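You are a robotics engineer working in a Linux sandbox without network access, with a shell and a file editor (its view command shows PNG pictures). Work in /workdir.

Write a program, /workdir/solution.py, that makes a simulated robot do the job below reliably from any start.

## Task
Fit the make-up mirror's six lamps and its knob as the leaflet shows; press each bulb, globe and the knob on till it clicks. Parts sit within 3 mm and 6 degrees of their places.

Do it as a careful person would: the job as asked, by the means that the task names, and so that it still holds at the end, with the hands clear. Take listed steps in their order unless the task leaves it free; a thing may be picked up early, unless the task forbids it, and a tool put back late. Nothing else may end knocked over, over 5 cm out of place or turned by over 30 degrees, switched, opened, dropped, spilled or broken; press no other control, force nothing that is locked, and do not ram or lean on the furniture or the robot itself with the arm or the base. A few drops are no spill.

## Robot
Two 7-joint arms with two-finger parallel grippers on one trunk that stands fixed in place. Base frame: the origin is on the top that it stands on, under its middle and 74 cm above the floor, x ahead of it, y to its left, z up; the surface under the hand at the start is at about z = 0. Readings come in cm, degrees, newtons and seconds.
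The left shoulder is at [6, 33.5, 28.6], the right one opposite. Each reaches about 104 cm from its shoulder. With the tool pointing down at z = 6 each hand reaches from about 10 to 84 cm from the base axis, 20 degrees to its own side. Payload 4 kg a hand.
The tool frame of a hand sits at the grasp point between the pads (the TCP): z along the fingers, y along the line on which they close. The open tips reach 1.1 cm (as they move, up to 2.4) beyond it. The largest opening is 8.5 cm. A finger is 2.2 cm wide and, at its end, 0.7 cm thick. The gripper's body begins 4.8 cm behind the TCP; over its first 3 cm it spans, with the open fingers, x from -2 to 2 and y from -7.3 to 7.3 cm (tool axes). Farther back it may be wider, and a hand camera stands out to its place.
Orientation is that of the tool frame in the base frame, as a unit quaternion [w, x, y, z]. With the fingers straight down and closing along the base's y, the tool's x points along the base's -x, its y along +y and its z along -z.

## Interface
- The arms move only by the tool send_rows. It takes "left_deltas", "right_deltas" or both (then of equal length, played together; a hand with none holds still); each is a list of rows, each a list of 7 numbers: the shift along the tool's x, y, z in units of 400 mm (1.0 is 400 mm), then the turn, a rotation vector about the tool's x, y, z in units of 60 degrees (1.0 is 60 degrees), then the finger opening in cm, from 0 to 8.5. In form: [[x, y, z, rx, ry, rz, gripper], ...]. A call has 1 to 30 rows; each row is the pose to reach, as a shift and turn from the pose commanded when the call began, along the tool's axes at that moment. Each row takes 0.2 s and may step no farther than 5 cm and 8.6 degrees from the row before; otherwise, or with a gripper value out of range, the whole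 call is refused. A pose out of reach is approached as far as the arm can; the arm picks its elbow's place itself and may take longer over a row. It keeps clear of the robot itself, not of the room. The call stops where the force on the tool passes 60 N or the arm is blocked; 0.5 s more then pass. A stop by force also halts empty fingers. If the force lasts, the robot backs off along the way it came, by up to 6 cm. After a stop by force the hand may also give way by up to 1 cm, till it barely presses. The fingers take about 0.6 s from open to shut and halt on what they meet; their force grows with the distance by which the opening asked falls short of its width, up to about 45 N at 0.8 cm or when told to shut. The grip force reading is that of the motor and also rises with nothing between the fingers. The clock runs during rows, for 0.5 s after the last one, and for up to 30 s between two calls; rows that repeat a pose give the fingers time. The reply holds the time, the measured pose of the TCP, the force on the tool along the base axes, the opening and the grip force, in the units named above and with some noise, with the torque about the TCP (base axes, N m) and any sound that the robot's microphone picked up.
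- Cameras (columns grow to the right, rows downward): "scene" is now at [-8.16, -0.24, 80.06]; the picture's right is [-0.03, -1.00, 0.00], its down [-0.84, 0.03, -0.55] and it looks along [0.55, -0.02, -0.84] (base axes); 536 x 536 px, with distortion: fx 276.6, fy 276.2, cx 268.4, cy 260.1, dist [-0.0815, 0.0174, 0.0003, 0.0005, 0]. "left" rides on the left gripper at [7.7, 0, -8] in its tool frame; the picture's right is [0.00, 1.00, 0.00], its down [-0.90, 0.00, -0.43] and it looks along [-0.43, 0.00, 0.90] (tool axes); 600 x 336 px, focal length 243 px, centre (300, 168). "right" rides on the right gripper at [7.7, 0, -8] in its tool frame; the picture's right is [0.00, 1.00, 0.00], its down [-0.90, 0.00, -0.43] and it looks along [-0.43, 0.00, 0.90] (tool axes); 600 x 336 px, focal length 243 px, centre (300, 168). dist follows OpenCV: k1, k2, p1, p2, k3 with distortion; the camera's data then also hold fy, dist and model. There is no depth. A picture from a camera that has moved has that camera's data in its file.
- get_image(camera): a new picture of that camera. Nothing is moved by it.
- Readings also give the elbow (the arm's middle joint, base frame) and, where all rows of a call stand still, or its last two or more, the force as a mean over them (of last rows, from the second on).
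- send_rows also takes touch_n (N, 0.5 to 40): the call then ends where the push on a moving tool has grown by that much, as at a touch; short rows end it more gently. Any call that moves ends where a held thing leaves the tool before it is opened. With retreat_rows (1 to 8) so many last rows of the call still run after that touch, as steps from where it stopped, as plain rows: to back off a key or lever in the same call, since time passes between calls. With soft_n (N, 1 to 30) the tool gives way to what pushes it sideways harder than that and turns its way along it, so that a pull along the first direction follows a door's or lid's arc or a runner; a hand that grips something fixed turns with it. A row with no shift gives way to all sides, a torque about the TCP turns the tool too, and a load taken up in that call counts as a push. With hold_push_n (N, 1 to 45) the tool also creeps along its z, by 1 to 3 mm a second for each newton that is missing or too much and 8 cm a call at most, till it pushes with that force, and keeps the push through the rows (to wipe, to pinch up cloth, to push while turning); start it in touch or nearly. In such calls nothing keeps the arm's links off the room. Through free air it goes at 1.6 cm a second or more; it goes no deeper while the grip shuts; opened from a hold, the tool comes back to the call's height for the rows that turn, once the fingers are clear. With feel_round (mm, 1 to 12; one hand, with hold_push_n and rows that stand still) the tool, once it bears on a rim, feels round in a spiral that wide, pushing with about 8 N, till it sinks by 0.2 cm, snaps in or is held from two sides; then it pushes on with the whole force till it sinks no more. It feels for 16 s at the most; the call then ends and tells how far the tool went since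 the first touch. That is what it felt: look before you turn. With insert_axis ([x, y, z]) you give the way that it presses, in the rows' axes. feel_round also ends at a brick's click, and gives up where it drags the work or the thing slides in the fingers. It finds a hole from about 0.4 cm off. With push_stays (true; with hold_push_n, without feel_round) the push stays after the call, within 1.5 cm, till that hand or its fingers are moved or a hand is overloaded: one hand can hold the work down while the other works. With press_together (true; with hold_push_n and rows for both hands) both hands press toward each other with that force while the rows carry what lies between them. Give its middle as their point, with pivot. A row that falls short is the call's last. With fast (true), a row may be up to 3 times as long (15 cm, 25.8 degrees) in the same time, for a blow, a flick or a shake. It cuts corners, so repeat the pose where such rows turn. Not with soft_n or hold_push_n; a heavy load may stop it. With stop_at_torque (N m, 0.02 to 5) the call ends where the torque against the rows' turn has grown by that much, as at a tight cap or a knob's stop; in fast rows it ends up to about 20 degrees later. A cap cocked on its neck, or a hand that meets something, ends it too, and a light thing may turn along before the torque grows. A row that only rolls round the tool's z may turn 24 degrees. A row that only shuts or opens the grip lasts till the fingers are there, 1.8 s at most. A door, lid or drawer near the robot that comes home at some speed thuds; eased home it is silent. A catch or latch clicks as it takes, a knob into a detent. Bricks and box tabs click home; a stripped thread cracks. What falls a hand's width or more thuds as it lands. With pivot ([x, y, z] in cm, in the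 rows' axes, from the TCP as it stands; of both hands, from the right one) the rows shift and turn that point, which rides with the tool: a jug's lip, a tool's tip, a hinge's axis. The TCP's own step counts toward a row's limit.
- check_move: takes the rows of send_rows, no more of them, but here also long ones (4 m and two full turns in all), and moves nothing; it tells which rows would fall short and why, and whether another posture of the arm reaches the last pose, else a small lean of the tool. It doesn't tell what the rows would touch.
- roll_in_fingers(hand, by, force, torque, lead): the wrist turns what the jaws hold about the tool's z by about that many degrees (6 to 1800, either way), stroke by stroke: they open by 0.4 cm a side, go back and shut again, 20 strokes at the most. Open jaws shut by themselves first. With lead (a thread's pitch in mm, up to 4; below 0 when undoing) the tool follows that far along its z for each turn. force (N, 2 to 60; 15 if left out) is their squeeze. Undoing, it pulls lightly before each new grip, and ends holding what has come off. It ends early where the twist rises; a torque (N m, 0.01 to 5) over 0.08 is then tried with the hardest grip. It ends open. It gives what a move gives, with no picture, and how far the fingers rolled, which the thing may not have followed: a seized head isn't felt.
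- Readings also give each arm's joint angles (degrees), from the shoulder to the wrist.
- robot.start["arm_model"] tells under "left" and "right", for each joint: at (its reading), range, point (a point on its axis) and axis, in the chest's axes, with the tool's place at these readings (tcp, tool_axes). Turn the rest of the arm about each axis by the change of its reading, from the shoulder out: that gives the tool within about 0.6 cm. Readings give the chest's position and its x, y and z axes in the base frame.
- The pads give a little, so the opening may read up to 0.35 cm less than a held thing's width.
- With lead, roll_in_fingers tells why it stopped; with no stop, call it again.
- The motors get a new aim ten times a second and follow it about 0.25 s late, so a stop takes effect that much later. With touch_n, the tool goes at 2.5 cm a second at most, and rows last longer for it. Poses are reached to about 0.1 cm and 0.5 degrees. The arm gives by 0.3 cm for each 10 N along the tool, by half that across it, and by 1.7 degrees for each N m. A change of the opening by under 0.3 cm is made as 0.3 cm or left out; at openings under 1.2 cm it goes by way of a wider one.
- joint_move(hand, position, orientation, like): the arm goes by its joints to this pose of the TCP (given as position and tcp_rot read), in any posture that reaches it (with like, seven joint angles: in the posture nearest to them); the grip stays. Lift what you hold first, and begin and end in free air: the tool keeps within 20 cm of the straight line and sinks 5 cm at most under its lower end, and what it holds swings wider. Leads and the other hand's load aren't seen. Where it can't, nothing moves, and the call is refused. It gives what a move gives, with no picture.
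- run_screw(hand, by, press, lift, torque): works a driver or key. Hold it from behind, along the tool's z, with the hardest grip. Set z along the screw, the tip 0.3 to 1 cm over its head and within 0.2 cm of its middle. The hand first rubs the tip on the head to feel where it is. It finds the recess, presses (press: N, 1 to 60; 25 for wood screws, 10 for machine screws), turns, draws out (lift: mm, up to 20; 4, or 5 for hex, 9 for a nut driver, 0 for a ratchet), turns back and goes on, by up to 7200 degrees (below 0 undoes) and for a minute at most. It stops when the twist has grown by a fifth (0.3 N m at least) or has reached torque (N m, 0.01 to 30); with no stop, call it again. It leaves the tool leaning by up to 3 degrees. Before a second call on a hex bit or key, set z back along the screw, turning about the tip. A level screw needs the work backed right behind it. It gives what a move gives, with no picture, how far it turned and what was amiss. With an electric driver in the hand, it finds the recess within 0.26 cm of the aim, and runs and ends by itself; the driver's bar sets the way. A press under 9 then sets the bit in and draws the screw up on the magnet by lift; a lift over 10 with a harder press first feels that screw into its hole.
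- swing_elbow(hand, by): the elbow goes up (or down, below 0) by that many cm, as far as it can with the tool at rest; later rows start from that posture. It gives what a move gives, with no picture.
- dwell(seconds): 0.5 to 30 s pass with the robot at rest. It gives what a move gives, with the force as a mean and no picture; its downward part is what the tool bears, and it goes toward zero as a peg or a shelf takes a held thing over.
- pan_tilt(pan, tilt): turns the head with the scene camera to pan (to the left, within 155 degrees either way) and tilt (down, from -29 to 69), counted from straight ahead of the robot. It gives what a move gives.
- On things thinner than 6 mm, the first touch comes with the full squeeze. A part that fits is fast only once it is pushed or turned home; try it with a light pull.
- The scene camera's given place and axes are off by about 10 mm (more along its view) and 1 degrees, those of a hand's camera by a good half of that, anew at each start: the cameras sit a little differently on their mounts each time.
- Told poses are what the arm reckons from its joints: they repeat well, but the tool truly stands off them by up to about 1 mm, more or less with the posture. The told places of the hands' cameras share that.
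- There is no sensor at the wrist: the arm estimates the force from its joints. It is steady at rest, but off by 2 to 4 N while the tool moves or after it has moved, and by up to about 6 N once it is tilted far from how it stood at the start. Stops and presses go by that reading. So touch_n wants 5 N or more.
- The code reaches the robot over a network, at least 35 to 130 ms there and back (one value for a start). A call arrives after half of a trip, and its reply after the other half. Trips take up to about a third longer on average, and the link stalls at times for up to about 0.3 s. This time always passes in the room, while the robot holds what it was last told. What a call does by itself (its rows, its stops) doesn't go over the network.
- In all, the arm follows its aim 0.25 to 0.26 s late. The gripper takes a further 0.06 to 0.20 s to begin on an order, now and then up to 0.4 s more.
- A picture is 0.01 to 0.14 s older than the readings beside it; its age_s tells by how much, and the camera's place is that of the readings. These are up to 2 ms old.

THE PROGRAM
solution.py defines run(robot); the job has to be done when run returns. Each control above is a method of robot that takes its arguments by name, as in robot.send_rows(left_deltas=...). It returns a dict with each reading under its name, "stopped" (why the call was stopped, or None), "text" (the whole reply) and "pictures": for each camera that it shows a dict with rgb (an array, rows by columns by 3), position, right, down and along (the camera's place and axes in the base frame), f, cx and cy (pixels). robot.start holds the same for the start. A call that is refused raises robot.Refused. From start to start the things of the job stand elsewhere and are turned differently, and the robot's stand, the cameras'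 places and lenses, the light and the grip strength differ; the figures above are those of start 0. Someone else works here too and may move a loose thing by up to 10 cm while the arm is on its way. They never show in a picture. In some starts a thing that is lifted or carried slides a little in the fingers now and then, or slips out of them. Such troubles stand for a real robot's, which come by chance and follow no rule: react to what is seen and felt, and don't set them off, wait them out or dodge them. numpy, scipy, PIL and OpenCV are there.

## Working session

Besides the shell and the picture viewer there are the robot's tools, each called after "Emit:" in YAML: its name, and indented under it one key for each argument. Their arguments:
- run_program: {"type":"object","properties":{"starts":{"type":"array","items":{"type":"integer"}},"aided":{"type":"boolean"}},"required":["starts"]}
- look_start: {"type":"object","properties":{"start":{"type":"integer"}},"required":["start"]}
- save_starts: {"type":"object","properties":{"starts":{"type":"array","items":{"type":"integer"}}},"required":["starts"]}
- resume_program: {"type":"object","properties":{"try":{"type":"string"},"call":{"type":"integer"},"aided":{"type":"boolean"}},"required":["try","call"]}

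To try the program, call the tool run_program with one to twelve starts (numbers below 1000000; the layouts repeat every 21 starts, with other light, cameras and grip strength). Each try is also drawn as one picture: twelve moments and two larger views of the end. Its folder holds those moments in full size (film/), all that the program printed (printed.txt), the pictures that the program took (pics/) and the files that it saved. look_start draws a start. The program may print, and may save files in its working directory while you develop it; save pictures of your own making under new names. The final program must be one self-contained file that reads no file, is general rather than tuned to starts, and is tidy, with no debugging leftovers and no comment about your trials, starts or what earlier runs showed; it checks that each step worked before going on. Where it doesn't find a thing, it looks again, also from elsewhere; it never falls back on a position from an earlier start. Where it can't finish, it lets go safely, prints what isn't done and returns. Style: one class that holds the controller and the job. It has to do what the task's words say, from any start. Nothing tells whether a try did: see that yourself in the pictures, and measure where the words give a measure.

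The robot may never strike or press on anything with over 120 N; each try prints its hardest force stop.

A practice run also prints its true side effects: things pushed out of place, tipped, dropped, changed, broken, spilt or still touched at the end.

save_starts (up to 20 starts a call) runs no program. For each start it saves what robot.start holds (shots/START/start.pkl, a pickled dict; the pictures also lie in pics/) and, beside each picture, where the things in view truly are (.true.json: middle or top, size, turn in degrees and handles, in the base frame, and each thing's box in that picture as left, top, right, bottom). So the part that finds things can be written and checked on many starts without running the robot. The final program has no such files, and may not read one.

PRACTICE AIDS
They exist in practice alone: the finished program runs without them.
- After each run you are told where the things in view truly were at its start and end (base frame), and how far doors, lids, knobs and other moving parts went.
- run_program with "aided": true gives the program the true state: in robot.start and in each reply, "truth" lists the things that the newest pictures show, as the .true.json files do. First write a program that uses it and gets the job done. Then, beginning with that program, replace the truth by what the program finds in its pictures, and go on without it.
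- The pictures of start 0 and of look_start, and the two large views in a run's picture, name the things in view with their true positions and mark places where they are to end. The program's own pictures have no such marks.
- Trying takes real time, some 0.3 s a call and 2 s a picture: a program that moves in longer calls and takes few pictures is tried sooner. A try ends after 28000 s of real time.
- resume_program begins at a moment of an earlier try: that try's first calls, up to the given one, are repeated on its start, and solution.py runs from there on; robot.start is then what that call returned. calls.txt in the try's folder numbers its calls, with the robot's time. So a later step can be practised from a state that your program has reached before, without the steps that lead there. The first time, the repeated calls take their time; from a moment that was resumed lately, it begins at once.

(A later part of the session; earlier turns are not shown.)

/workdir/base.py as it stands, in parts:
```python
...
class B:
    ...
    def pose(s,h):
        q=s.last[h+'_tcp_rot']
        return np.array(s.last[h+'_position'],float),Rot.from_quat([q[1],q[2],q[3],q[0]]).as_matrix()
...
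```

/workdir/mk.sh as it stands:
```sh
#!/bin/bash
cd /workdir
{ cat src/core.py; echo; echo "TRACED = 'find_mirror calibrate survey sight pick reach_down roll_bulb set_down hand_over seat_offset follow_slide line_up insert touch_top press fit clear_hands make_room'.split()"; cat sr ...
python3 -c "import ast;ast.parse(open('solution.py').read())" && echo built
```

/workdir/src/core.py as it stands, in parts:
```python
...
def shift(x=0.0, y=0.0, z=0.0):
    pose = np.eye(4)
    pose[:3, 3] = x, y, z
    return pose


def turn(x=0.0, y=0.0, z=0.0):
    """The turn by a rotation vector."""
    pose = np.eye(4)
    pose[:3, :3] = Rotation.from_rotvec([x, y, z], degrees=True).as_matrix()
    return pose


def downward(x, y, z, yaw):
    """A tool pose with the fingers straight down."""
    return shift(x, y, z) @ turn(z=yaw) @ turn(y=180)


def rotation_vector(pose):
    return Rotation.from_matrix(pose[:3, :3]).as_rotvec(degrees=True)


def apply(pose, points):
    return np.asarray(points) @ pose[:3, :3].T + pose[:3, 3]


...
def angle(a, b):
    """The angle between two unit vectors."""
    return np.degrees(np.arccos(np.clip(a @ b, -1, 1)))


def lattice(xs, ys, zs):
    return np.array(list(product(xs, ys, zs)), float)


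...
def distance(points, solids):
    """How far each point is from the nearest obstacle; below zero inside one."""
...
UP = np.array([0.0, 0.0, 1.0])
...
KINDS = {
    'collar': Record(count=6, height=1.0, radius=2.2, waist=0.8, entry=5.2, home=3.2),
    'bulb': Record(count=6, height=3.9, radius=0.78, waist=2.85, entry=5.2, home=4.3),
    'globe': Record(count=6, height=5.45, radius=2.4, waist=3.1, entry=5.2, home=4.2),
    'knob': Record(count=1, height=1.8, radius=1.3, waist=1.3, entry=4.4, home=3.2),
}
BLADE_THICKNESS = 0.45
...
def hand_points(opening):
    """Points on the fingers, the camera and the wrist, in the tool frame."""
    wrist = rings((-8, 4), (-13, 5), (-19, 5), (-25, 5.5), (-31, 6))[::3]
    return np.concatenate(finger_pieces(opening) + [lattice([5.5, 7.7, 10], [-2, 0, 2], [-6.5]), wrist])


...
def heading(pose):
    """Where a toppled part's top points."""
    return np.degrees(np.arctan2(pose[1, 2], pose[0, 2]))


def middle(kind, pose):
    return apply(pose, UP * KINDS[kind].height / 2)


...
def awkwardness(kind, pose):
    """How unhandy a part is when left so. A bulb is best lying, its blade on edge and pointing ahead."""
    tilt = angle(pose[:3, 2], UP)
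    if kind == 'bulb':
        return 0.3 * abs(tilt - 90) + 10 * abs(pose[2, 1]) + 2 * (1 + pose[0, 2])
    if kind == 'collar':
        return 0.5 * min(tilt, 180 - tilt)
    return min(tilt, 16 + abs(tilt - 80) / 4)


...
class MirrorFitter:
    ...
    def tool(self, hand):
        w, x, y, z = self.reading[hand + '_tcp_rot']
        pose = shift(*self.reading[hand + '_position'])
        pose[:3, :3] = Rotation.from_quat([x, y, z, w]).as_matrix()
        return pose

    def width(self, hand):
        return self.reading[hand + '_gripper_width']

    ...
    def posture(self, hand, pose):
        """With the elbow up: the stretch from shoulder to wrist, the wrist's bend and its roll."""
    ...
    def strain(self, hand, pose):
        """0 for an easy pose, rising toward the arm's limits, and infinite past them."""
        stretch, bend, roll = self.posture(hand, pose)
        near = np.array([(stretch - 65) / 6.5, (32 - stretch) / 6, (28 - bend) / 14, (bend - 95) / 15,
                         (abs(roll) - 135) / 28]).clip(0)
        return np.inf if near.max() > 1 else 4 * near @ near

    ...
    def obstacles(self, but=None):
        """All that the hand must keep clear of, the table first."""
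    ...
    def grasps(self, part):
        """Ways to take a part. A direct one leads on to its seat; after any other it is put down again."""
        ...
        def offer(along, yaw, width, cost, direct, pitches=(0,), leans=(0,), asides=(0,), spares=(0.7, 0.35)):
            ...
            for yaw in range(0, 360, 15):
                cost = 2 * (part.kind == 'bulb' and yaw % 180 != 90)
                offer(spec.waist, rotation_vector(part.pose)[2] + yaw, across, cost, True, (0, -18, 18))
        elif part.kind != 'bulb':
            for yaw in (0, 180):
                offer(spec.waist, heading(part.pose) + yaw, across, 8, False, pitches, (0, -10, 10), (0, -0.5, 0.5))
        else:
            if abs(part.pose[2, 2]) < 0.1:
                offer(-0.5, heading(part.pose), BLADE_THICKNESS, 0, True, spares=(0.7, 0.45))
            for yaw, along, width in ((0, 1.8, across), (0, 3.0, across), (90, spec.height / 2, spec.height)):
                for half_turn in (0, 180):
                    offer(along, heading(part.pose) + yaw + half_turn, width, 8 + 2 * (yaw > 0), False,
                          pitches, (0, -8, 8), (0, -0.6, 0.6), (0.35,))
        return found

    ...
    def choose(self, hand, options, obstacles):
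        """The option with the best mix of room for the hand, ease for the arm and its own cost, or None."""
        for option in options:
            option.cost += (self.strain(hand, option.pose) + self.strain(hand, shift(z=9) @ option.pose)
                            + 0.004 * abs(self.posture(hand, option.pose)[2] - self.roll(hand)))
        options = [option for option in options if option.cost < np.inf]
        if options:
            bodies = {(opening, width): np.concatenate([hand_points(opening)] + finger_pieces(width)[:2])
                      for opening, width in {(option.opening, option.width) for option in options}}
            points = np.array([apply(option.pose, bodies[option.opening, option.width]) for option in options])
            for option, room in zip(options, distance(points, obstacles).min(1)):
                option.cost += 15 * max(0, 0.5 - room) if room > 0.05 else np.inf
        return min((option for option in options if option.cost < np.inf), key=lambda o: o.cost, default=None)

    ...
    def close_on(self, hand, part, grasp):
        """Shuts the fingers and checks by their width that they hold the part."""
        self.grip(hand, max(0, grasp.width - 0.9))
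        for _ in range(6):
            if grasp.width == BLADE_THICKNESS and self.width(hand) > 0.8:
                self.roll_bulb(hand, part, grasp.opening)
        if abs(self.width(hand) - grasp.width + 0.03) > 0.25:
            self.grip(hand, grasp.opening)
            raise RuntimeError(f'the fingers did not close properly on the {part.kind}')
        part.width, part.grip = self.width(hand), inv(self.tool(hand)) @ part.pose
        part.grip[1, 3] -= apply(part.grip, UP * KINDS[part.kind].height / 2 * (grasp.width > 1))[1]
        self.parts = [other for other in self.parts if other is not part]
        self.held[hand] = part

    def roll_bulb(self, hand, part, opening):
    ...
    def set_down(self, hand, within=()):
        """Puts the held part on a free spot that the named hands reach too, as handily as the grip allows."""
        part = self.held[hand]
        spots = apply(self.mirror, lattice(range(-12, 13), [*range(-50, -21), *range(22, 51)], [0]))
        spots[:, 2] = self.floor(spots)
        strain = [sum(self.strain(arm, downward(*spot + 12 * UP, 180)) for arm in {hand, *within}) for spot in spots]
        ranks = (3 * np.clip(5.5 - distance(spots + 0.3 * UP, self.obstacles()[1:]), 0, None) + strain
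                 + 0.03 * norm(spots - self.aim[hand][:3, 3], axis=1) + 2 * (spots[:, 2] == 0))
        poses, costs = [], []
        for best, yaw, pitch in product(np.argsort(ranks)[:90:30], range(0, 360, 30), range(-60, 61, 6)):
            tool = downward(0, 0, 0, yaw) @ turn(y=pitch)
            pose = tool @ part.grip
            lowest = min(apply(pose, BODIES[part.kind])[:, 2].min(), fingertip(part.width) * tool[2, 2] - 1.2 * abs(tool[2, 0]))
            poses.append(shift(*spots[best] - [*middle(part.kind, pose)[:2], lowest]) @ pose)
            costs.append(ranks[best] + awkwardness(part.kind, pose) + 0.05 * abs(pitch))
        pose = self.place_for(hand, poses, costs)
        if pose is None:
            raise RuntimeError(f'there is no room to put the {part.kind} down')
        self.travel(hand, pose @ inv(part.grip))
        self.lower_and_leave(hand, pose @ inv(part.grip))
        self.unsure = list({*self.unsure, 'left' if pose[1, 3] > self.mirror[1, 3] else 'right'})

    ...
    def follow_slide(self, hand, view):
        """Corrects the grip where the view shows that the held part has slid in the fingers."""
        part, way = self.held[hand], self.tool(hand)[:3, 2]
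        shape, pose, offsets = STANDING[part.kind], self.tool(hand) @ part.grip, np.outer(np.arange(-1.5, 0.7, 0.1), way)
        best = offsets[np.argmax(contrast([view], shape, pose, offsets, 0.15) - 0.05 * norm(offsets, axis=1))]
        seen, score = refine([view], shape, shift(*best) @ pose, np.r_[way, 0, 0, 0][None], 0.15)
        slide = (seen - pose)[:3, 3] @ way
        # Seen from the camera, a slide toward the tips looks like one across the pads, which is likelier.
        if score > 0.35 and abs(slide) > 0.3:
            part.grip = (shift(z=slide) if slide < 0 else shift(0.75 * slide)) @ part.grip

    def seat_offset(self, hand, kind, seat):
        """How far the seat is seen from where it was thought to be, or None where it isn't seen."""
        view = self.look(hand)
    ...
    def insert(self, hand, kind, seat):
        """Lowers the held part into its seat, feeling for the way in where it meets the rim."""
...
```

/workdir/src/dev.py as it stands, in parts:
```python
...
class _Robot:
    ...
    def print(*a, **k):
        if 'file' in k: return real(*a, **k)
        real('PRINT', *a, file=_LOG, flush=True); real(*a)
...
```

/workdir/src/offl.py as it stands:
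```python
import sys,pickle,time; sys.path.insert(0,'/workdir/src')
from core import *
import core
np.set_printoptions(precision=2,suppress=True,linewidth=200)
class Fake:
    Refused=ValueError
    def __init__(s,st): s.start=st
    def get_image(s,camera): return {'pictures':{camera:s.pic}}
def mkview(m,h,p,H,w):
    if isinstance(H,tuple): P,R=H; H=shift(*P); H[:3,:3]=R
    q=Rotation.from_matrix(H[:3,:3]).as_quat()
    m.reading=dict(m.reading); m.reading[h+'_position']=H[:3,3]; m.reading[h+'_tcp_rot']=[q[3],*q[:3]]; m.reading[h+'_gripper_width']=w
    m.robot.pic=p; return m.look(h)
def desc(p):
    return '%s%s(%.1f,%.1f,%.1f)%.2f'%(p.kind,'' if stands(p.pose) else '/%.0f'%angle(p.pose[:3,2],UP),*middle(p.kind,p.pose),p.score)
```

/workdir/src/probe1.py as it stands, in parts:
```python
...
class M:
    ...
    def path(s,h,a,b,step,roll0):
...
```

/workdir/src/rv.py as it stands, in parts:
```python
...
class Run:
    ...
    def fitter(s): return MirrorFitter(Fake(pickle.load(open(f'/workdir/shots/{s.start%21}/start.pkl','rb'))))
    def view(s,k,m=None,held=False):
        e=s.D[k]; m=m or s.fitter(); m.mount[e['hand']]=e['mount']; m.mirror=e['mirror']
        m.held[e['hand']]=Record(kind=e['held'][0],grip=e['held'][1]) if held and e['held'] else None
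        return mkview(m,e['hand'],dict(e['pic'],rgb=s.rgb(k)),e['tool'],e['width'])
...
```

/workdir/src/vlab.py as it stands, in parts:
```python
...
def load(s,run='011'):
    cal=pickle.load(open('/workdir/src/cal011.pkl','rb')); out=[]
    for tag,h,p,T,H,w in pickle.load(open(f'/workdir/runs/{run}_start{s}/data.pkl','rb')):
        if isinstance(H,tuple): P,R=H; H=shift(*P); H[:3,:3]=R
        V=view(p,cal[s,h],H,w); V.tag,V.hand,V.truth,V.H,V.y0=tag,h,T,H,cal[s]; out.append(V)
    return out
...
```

View /workdir/v/s.png

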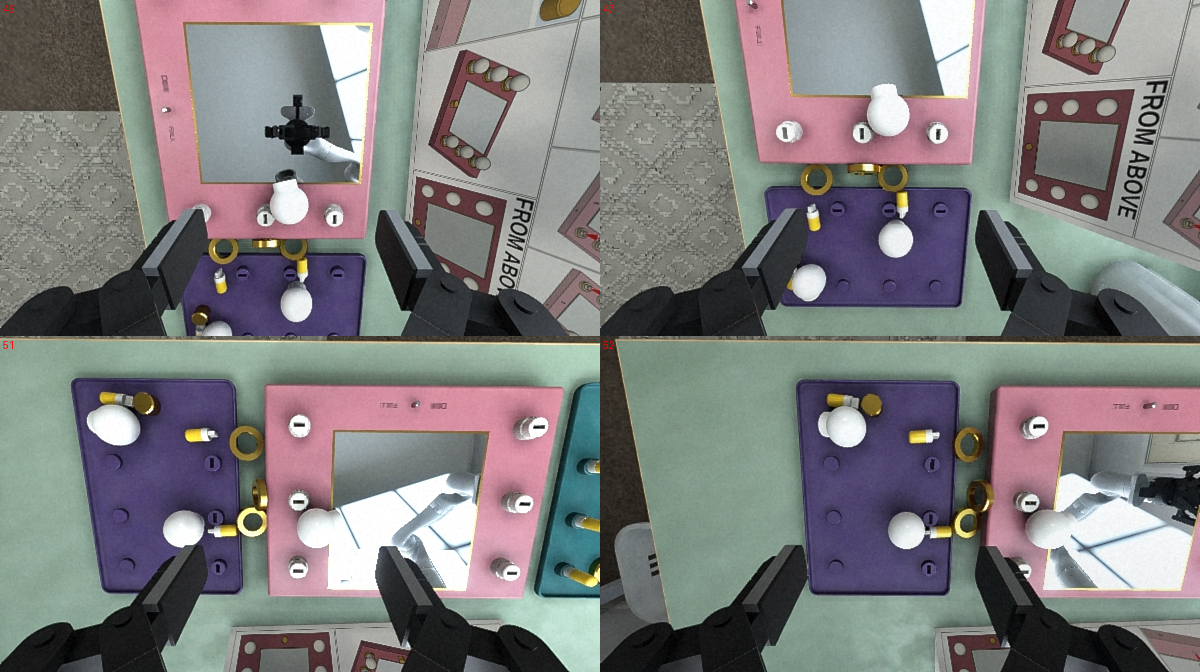

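```bash
cd /workdir && cat > /tmp/t10.py <<'E'
import sys; sys.path.insert(0,'/workdir/src')
from rv import *
m=Run('015_start0').fitter()
for name,xy in (('015_start3',(20.9,21.7)),('015_start10',(30.5,23.5)),('015_start10',(33.9,34.4)),('015_start1',(34.3,22.5))):
    m.mirror,m.trays,m.leaflet,parts=pickle.load(open('/tmp/sv_%s.pkl'%name,'rb')); m.parts=[q for q in parts if q.kind!='collar']
    p=min(parts,key=lambda p:norm(middle(p.kind,p.pose)[:2]-xy)); print(name,desc(p),'head',heading(p.pose).round(),'leaf',m.leaflet['left'][:2,3],rotation_vector(m.leaflet['left'])[2].round(),'tray',m.trays['left'][:2,3],[desc(q) for q in m.parts if norm((q.pose-p.pose)[:2,3])<9 and q is not p])
    O=m.obstacles(but=p); G=m.grasps(p); R=[]
    for g in G:
        st=m.strain('left',g.pose)+m.strain('left',shift(z=9)@g.pose)
        if st<np.inf: R.append((g.cost+st,g))
    R.sort(key=lambda r:r[0]); print(len(G),len(R))
    for c,g in R[:60:10]:
        P=hand_points(g.opening); D=np.array([distance(apply(g.pose,P),[o]) for o in O]); i,j=np.unravel_index(D.argmin(),D.shape)
        print('  cost %.0f w%.1f tilt %.0f'%(c,g.width,angle(g.pose[:3,2],-UP)),np.round(m.posture('left',g.pose)),'room %.2f'%D.min(),'obst',inv(O[i][0])[:3,3].round(1),'pt',P[j].round(1))
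E
python3 /tmp/t10.py; python3 src/rv.py 015_start3 $(python3 - <<'E'
import sys; sys.path.insert(0,'/workdir/src')
from rv import *
r=Run('015_start3'); print(*[k for k,e in r.D.items() if e['stack']==['survey'] and e['hand']=='left'][2:4])
E
)
```

```text
015_start3 bulb/90(20.9,21.7,0.8)0.73 head -71.0 leaf [26.9  12.27] -3.0 tray [47.03 26.45] []
304 47
  cost 15 w1.6 tilt 18 [29. 27.  7.] room -3.29 obst [17.3  6.8 13.5] pt [ 2.   6.9 -5.3]
  cost 18 w3.9 tilt 27 [29. 32. -6.] room -0.82 obst [17.3  6.8 13.5] pt [-1.4  5.5 -2.4]
  cost 20 w1.6 tilt 28 [31. 36. -9.] room -3.11 obst [17.3  6.8 13.5] pt [ 2.   6.9 -5.3]
  cost 22 w3.9 tilt 18 [26. 22. -7.] room -0.96 obst [17.3  6.8 13.5] pt [-1.4  5.5 -2.4]
  cost 23 w1.6 tilt 12 [  28.   21. -143.] room -3.17 obst [17.3  6.8 13.5] pt [-2.  -6.9 -5.3]
015_start10 bulb/90(30.5,23.5,0.8)0.87 head 60.0 leaf [26.78 15.46] -0.0 tray [47.13 26.39] []
304 136
  cost 14 w1.6 tilt 18 [ 30.  25. -23.] room -0.15 obst [32.4 26.4  1. ] pt [0.  1.9 2.4]
  cost 15 w1.6 tilt 18 [ 30.  25. -23.] room -0.21 obst [32.4 26.4  1. ] pt [-0.6  1.9  2.4]
  cost 16 w1.6 tilt 8 [ 31.  23. -87.] room -0.10 obst [32.4 26.4  1. ] pt [1.1 1.9 2.4]
  cost 17 w1.6 tilt 12 [ 33.  27. 121.] room -0.17 obst [32.4 26.4  1. ] pt [-1.1 -1.1  2.4]
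  cost 17 w3.9 tilt 27 [41. 49.  2.] room -0.12 obst [32.4 26.4  1. ] pt [ 1.1 -3.   2.1]
  cost 17 w1.6 tilt 18 [ 29.  24. 158.] room -0.08 obst [32.4 26.4  1. ] pt [-1.1 -1.9  2.4]
015_start10 bulb/90(33.9,34.4,1.3)0.84 head 72.0 leaf [26.78 15.46] -0.0 tray [47.13 26.39] []
304 140
  cost 13 w1.6 tilt 9 [ 31.  21. -39.] room -0.19 obst [47.2 36.6  1. ] pt [ 1.1 -1.1  2.4]
  cost 14 w1.6 tilt 9 [ 30.  20. 141.] room -0.19 obst [32.4 26.4  1. ] pt [-0.6  1.5  2.4]
  cost 15 w1.6 tilt 9 [ 31.  21. -38.] room -0.22 obst [47.2 36.6  1. ] pt [1.1 1.1 2.4]
  cost 16 w1.6 tilt 9 [ 31.  21. -39.] room -0.19 obst [32.4 26.4  1. ] pt [ 0.6 -1.9  2.4]
  cost 17 w1.6 tilt 12 [ 35.  31. 125.] room 0.09 obst [47.2 36.6  1. ] pt [-1.1  1.1  2.4]
  cost 17 w1.6 tilt 12 [32. 24. 75.] room 0.14 obst [32.4 26.4  1. ] pt [1.1 1.5 2.4]
015_start1 bulb/90(34.3,22.5,1.3)0.86 head -63.0 leaf [25.65 18.57] 2.0 tray [47.   26.47] ['knob(35.7,26.8,1.4)0.76']
304 164
  cost 12 w1.6 tilt 9 [36. 29. 25.] room 0.10 obst [32.2 26.5  1. ] pt [-1.1  1.9  2.4]
  cost 14 w1.6 tilt 18 [39. 40. 19.] room 0.24 obst [32.2 26.5  1. ] pt [-0.6  1.9  2.4]
  cost 14 w1.6 tilt 8 [34. 26. 59.] room 0.15 obst [32.2 26.5  1. ] pt [-1.1  1.5  2.4]
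  cost 15 w3.9 tilt 0 [ 31.  15. 132.] room -0.32 obst [36.5 19.3  1.5] pt [-0.6 -3.   2.1]
  cost 15 w1.6 tilt 8 [34. 26. 59.] room 0.19 obst [32.2 26.5  1. ] pt [-1.1  1.5  2.4]
  cost 17 w1.6 tilt 36 [47. 63. 13.] room -0.10 obst [47.  -6.   2.8] pt [10.  -2.  -6.5]
```

View /workdir/v/s.png

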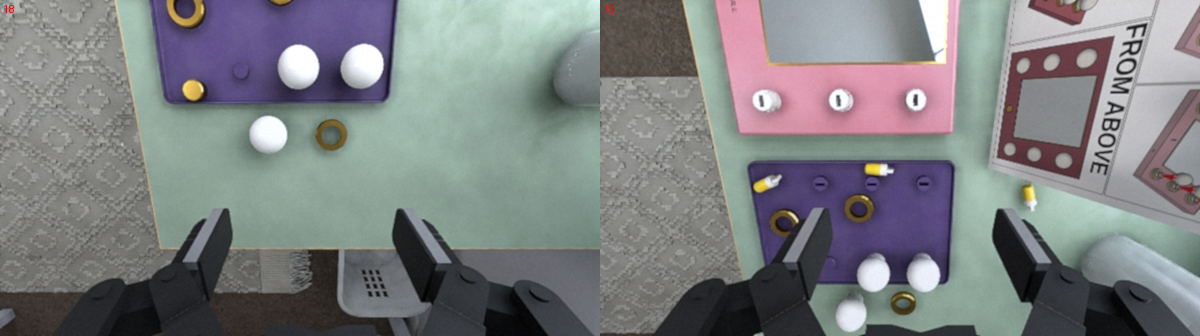

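```bash
cd /workdir && cat > /tmp/t10.py <<'E'
import sys; sys.path.insert(0,'/workdir/src')
from rv import *
m=Run('015_start0').fitter()
for name,xy in (('015_start3',(20.9,21.7)),('015_start10',(30.5,23.5))):
    m.mirror,m.trays,m.leaflet,parts=pickle.load(open('/tmp/sv_%s.pkl'%name,'rb')); m.parts=[q for q in parts if q.kind!='collar']
    p=min(parts,key=lambda p:norm(middle(p.kind,p.pose)[:2]-xy)); print(name)
    O=m.obstacles(but=p); G=m.grasps(p); R=[]
    for g in G:
        P=hand_points(g.opening); D=np.array([distance(apply(g.pose,P),[o]) for o in O]); i,j=np.unravel_index(D.argmin(),D.shape)
        po=m.posture('left',g.pose)
        if po[0]>24: R.append((-D.min(),'  cost %.0f w%.1f z %s'%(g.cost,g.width,g.pose[:3,2].round(2)),np.round(po),'room %.2f'%D.min(),'obst',inv(O[i][0])[:3,3].round(1),'pt',P[j].round(1)))
    R.sort(key=lambda r:r[0])
    for r in R[:9]: print(*r[1:])
E
python3 /tmp/t10.py
```

```text
015_start3
  cost 21 w3.9 z [-0.77 -0.26 -0.59] [ 41.  62. 176.] room 0.28 obst [17.3  6.8 13.5] pt [ 1.1 -3.   2.1]
  cost 20 w3.9 z [-0.67 -0.22 -0.71] [ 37.  52. 176.] room 0.17 obst [17.3  6.8 13.5] pt [ 1.4 -5.5 -2.4]
  cost 20 w3.9 z [-0.67 -0.22 -0.71] [37. 52. -4.] room -0.15 obst [32.3 26.5  1. ] pt [10.  -2.  -6.5]
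  cost 19 w3.9 z [-0.56 -0.19 -0.81] [ 33.  43. 175.] room -0.28 obst [17.3  6.8 13.5] pt [ 1.4 -5.5 -2.4]
  cost 19 w3.9 z [-0.56 -0.19 -0.81] [33. 43. -5.] room -0.28 obst [17.3  6.8 13.5] pt [-1.4  5.5 -2.4]
  cost 17 w3.9 z [-0.43 -0.14 -0.89] [ 29.  32. 174.] room -0.82 obst [17.3  6.8 13.5] pt [ 1.4 -5.5 -2.4]
  cost 17 w3.9 z [-0.43 -0.14 -0.89] [29. 32. -6.] room -0.82 obst [17.3  6.8 13.5] pt [-1.4  5.5 -2.4]
  cost 17 w1.6 z [-0.18  0.1  -0.98] [  26.   18. -141.] room -0.94 obst [17.3  6.8 13.5] pt [-2.  -6.9 -5.3]
  cost 17 w1.6 z [-0.18  0.1  -0.98] [26. 18. 39.] room -0.94 obst [17.3  6.8 13.5] pt [ 2.   6.9 -5.3]
015_start10
  cost 6 w0.5 z [ 0.  0. -1.] [27.  9. 92.] room 0.43 obst [17.5  9.5 13.5] pt [1.1 1.4 2.4]
  cost 5 w0.5 z [ 0.  0. -1.] [27.  9. 92.] room 0.35 obst [17.5  9.5 13.5] pt [1.1 1.7 2.4]
  cost 0 w0.5 z [ 0.  0. -1.] [27.  8. 92.] room 0.26 obst [17.5  9.5 13.5] pt [1.1 1.7 2.4]
  cost 1 w0.5 z [ 0.  0. -1.] [27.  8. 92.] room 0.23 obst [17.5  9.5 13.5] pt [1.1 1.4 2.4]
  cost 21 w1.6 z [ 0.41  0.44 -0.8 ] [ 27.  35. 162.] room 0.14 obst [32.4 26.4  1. ] pt [-0.6  1.9  2.4]
  cost 20 w1.6 z [ 0.34  0.32 -0.88] [ 24.  28. 159.] room 0.11 obst [32.4 26.4  1. ] pt [-0.6  1.9  2.4]
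  cost 23 w1.6 z [-0.47 -0.54 -0.7 ] [ 41.  57. 162.] room 0.05 obst [32.4 26.4  1. ] pt [-1.1 -1.9  2.4]
  cost 23 w1.6 z [-0.47 -0.54 -0.7 ] [ 41.  57. -18.] room 0.05 obst [32.4 26.4  1. ] pt [1.1 1.9 2.4]
  cost 19 w1.6 z [-0.4  -0.7  -0.59] [ 40.  60. 174.] room 0.05 obst [32.4 26.4  1. ] pt [-1.1 -1.9  2.4]
```

```bash
cd /workdir && python3 - <<'E'
s=open('src/core.py').read()
def sub(a,b):
    global s
    assert s.count(a)==1,(a,s.count(a)); s=s.replace(a,b)
sub("lattice([5.5, 7.7, 10], [-2, 0, 2], [-6.5])","lattice([5.5, 7.7, 9.2], [-1.5, 0, 1.5], [-7])")
sub("option.cost += 15 * max(0, 0.5 - room) if room > 0.05 else np.inf","option.cost += 15 * max(0, 0.5 - room) + 25 * (room < 0.05) if room > -0.2 else np.inf")
sub("offer(-0.5, heading(part.pose), BLADE_THICKNESS, 0, True, spares=(0.7, 0.45))","offer(-0.5, heading(part.pose), BLADE_THICKNESS, 0, True, leans=(0, -10, 10), spares=(0.7, 0.45))")
sub("width, 8 + 2 * (yaw > 0), False","width, 12 + 2 * (yaw > 0), False")
sub("""        part.width, part.grip = self.width(hand), inv(self.tool(hand)) @ part.pose
        part.grip[1, 3] -= apply(part.grip, UP * KINDS[part.kind].height / 2 * (grasp.width > 1))[1]
""","""        part.width, part.grip = self.width(hand), inv(self.tool(hand)) @ part.pose
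        if pinch:
            part.grip = shift(*part.grip[:3, 3]) @ turn(y=-90)
        part.grip[1, 3] -= middle(part.kind, part.grip)[1]
""")
sub("""        self.grip(hand, max(0, grasp.width - 0.9))
        for _ in range(6):
            if grasp.width == BLADE_THICKNESS and self.width(hand) > 0.8:""","""        pinch = grasp.width == BLADE_THICKNESS
        self.grip(hand, max(0, grasp.width - 0.9))
        for _ in range(6):
            if pinch and self.width(hand) > 0.8:""")
sub("""            costs.append(ranks[best] + awkwardness(part.kind, pose) + 0.05 * abs(pitch))
""","""            pinch = self.strain(hand, downward(*spots[best] + 3 * UP, heading(pose))) if part.kind == 'bulb' else 0
            costs.append(ranks[best] + awkwardness(part.kind, pose) + 0.05 * abs(pitch) + min(pinch, 10))
""")
sub("A bulb is best lying, its blade on edge and pointing ahead.","A bulb is best lying with its blade on edge.")
sub(" + 10 * abs(pose[2, 1]) + 2 * (1 + pose[0, 2])"," + 10 * abs(pose[2, 1])")
open('src/core.py','w').write(s)
E
cat > /tmp/t11.py <<'E'
import sys; sys.path.insert(0,'/workdir/src')
from rv import *
from collections import defaultdict
E=defaultdict(list)
for s in (0,1,3,4,5,6,7,8,9,10,11,12):
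    r=Run('015_start%d'%s); m=r.fitter()
    for k,e in r.D.items():
        if not e['held'] or 'seat_offset' not in e['stack']: continue
        kind,grip=e['held']; T=e['tool']; mid=middle(kind,T@grip)
        t=[t for t in e['truth'] if kind in t['name'] and norm(t['centre']-mid)<1.6]
        if not t: continue
        true=(t[0]['centre']-mid)@T[:3,:3]
        v=r.view(k,m,True); m.follow_slide(e['hand'],v); est=(m.held[e['hand']].grip-grip)[:3,3]; E[kind].append(1)
        if abs(true).max()>.2 or norm(est)>0: print(s,k,kind,'true',true,'est',est,t[0]['tilt'])
print({k:len(v) for k,v in E.items()})
E
(python3 /tmp/t9.py 015_start{0,1,3,4,5,6,7,8,9,10,11,12} > /tmp/a.txt 2>&1 &  python3 /tmp/t11.py > /tmp/b.txt 2>&1; wait); grep -v '^015' /tmp/a.txt | cut -c4-150; cat /tmp/b.txt
```

```text
 bulb/90(63.2,22.1,0.8)0.84 R w3.9 cost 18 room 0.48 dep 0.58 tilt 0 [ 59  52 -16] 0.3s -> [52.  27.   1.3] tilt 90 head -60 bl 0.0 tool 0 0.6s
 bulb/90(29.1,27.1,0.8)0.77 R w1.6 cost 17 room 0.56 dep 0.25 tilt 9 [31 22 -3] 0.2s -> [46.1 43.   0.9] tilt 87 head -90 bl 0.0 tool 6 0.6s
 bulb/90(34.3,22.5,1.3)0.86 R w1.6 cost 21 room 0.40 dep -0.07 tilt 18 [40 41 19] 0.2s -> [43.  26.   1.3] tilt 90 head -90 bl 0.0 tool 18 0.7s
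 bulb/90(23.6,32.5,0.8)0.75 R w3.9 cost 22 room 0.70 dep 0.40 tilt 27 [32 37  1] 0.1s -> [43.  26.   1.3] tilt 90 head 150 bl 0.1 tool 24 0.7s
 bulb/90(52.9,17.1,1.3)0.74 D w0.5 cost 12 room 0.09 dep 0.15 tilt 0 [ 52  43 -12] 0.2s 
 bulb/90(42.9,17.1,1.3)0.92 D w0.5 cost 17 room 0.09 dep 0.15 tilt 0 [ 39  26 158] 0.2s 
 bulb/90(59.1,19.1,1.3)0.80 D w0.5 cost 11 room 0.09 dep 0.15 tilt 0 [ 53  45 139] 0.3s 
 bulb/90(20.9,21.7,0.8)0.73 R w3.9 cost 58 room -0.04 dep 0.32 tilt 45 [37 52 -4] 0.2s -> [40.  25.   1.3] tilt 90 head 180 bl 0.1 tool 42 0.6s
 bulb/90(40.8,27.8,1.3)0.86 D w0.5 cost 12 room 0.09 dep 0.15 tilt 0 [38 25 28] 0.2s 
 bulb/90(48.5,29.8,1.3)0.83 D w0.5 cost 11 room 0.09 dep 0.15 tilt 0 [ 42  30 107] 0.3s 
 bulb/90(26.7,34.0,0.8)0.80 R w1.6 cost 19 room 0.68 dep 0.12 tilt 18 [31 29 -8] 0.2s -> [41.  36.   1.3] tilt 90 head -90 bl -0.0 tool 18 0.7s
 bulb/90(52.1,26.5,1.3)0.89 R w3.9 cost 17 room 0.66 dep 0.58 tilt 0 [ 47  36 130] 0.3s -> [54.8 30.1  1.3] tilt 90 head 150 bl 0.0 tool 0 0.7s
 bulb/90(48.2,24.4,1.3)0.86 R w1.6 cost 14 room 0.64 dep 0.58 tilt 0 [ 43  31 140] 0.2s -> [45.8 31.   1.3] tilt 90 head 60 bl 0.0 tool 0 0.7s
 bulb/90(22.2,32.4,0.8)0.76 R w1.6 cost 22 room 0.67 dep 0.27 tilt 36 [30 37 -1] 0.1s -> [44.8 31.   1.3] tilt 90 head 90 bl 0.0 tool 36 0.7s
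 collar(54.6,34.5,1.0)0.95 D w4.4 cost 8 room 0.09 dep 0.28 tilt 0 [ 49  38 106] 0.1s 
 bulb/90(59.3,31.9,1.3)0.78 D w0.5 cost 12 room 0.09 dep 0.15 tilt 0 [56 48 -7] 0.2s 
 bulb/90(29.3,-45.3,0.8)0.62 R w1.6 cost 18 room 0.68 dep 0.40 tilt 18 [ 33  31 -18] 0.2s -> [ 40.1 -38.    1.3] tilt 90 head -90 bl -0.0 tool 18 0
 bulb/90(47.5,19.9,1.3)0.85 D w0.5 cost 13 room 0.05 dep 0.40 tilt 10 [ 50  47 -56] 0.3s 
 bulb/90(60.3,30.8,1.3)0.80 D w0.5 cost 12 room 0.09 dep 0.15 tilt 0 [ 56  48 -64] 0.3s 
 collar(35.1,24.0,1.0)0.91 D w4.4 cost 6 room 0.34 dep 0.28 tilt 0 [31 15 -3] 0.1s 
 bulb/90(40.7,20.4,1.3)0.91 R w1.6 cost 14 room 1.11 dep 0.58 tilt 0 [ 37  24 -25] 0.2s -> [50.9 26.1  1.3] tilt 90 head -120 bl 0.0 tool 0 0.6s
 bulb/90(59.9,20.1,1.3)0.81 D w0.5 cost 11 room 0.09 dep 0.15 tilt 0 [ 55  46 115] 0.3s 
 bulb/90(60.7,20.8,1.3)0.86 D w0.5 cost 11 room 0.09 dep 0.15 tilt 0 [57 50 70] 0.3s 
 bulb/90(26.5,24.1,0.8)0.79 D w0.5 cost 9 room 0.55 dep 0.36 tilt 10 [ 28  20 -91] 0.2s 
 bulb/90(30.5,23.5,0.8)0.87 D w0.5 cost 7 room 0.38 dep 0.36 tilt 10 [32 26 91] 0.2s 
 bulb/90(33.9,34.4,1.3)0.84 R w1.6 cost 27 room 0.17 dep 0.14 tilt 12 [ 35  31 124] 0.2s -> [39.1 25.9  1.4] tilt 87 head 61 bl -0.1 tool 6 0.6s
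 bulb/90(49.2,17.2,1.3)0.81 R w1.6 cost 25 room 0.16 dep 0.15 tilt 0 [ 47  36 -28] 0.2s -> [48.1 24.9  1.3] tilt 90 head 60 bl 0.0 tool 0 0.7s
 bulb/90(27.8,32.8,0.8)0.83 D w0.5 cost 9 room 0.55 dep 0.36 tilt 10 [ 28  20 -75] 0.2s 
 bulb/90(60.2,28.9,1.3)0.83 D w0.5 cost 11 room 0.09 dep 0.15 tilt 0 [ 54  45 109] 0.3s 
 collar(34.7,25.3,1.0)0.77 D w4.4 cost 7 room 0.44 dep -0.03 tilt 18 [40 43  0] 0.1s 
 bulb/90(55.1,17.0,1.3)0.76 R w1.6 cost 25 room 0.10 dep 0.15 tilt 0 [ 53  44 -19] 0.2s -> [56.  43.   0.8] tilt 90 head -120 bl -0.0 tool 0 0.7s
0 31 collar true [ 0.11 -0.03 -0.39] est [0. 0. 0.] 0
1 23 collar true [0.15 0.03 0.  ] est [0.23 0.   0.  ] 0
1 95 bulb true [-0.13 -0.   -0.48] est [ 0.    0.   -0.78] 4
3 43 collar true [ 0.17  0.07 -0.04] est [0.24 0.   0.  ] 0
4 35 collar true [0.23 0.01 0.02] est [0.27 0.   0.  ] 0
4 43 collar true [ 0.15 -0.06 -0.03] est [0.24 0.   0.  ] 0
6 23 collar true [ 0.18  0.01 -0.54] est [ 0.    0.   -0.38] 0
6 79 bulb true [-0.04 -0.02 -0.13] est [0.48 0.   0.  ] 20
8 27 collar true [ 0.28 -0.05 -0.09] est [0. 0. 0.] 0
8 31 collar true [ 0.23  0.1  -0.03] est [0. 0. 0.] 0
8 35 collar true [ 0.22 -0.03 -0.02] est [0. 0. 0.] 0
9 23 collar true [ 0.02 -0.04 -0.35] est [0. 0. 0.] 0
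9 81 globe true [-0.01 -0.02 -1.12] est [0. 0. 0.] 0
10 27 collar true [ 0.06  0.05 -0.26] est [0. 0. 0.] 0
10 185 globe true [-0.1   0.07 -0.33] est [ 0.    0.   -0.34] 0
11 47 bulb true [ 0.21 -0.08 -0.02] est [0. 0. 0.] 1
12 23 collar true [0.22 0.06 0.07] est [0. 0. 0.] 0
12 27 collar true [0.24 0.11 0.03] est [0. 0. 0.] 0
12 73 bulb true [-0.1  -0.13  0.21] est [0. 0. 0.] 0
12 77 globe true [-0.21 -0.07  0.04] est [0. 0. 0.] 0
{'collar': 72, 'bulb': 61, 'globe': 58}
```

```bash
cd /workdir && python3 - <<'E'
s=open('src/core.py').read()
def sub(a,b):
    global s
    assert s.count(a)==1,(a,s.count(a)); s=s.replace(a,b)
sub("""        # Seen from the camera, a slide toward the tips looks like one across the pads, which is likelier.
        if score > 0.35 and abs(slide) > 0.3:
            part.grip""","""        if score > 0.35 and abs(slide) > 0.3:
            if part.kind == 'bulb':
                raise RuntimeError('the bulb has shifted in the fingers and is taken anew')
            # To the camera, a slide toward the tips looks like one across the pads, which is likelier.
            part.grip""")
open('src/core.py','w').write(s)
E
./mk.sh; python3 - <<'E'
import pickle
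m=pickle.load(open('/workdir/shots/0/start.pkl','rb'))['arm_model']['left']; print(m['range'])
E
```

```text
built
[[-175.0, 175.0], [-126.0, 126.0], [-175.0, 175.0], [2.0, 145.0], [-175.0, 175.0], [-117.0, 117.0], [-175.0, 175.0]]
```

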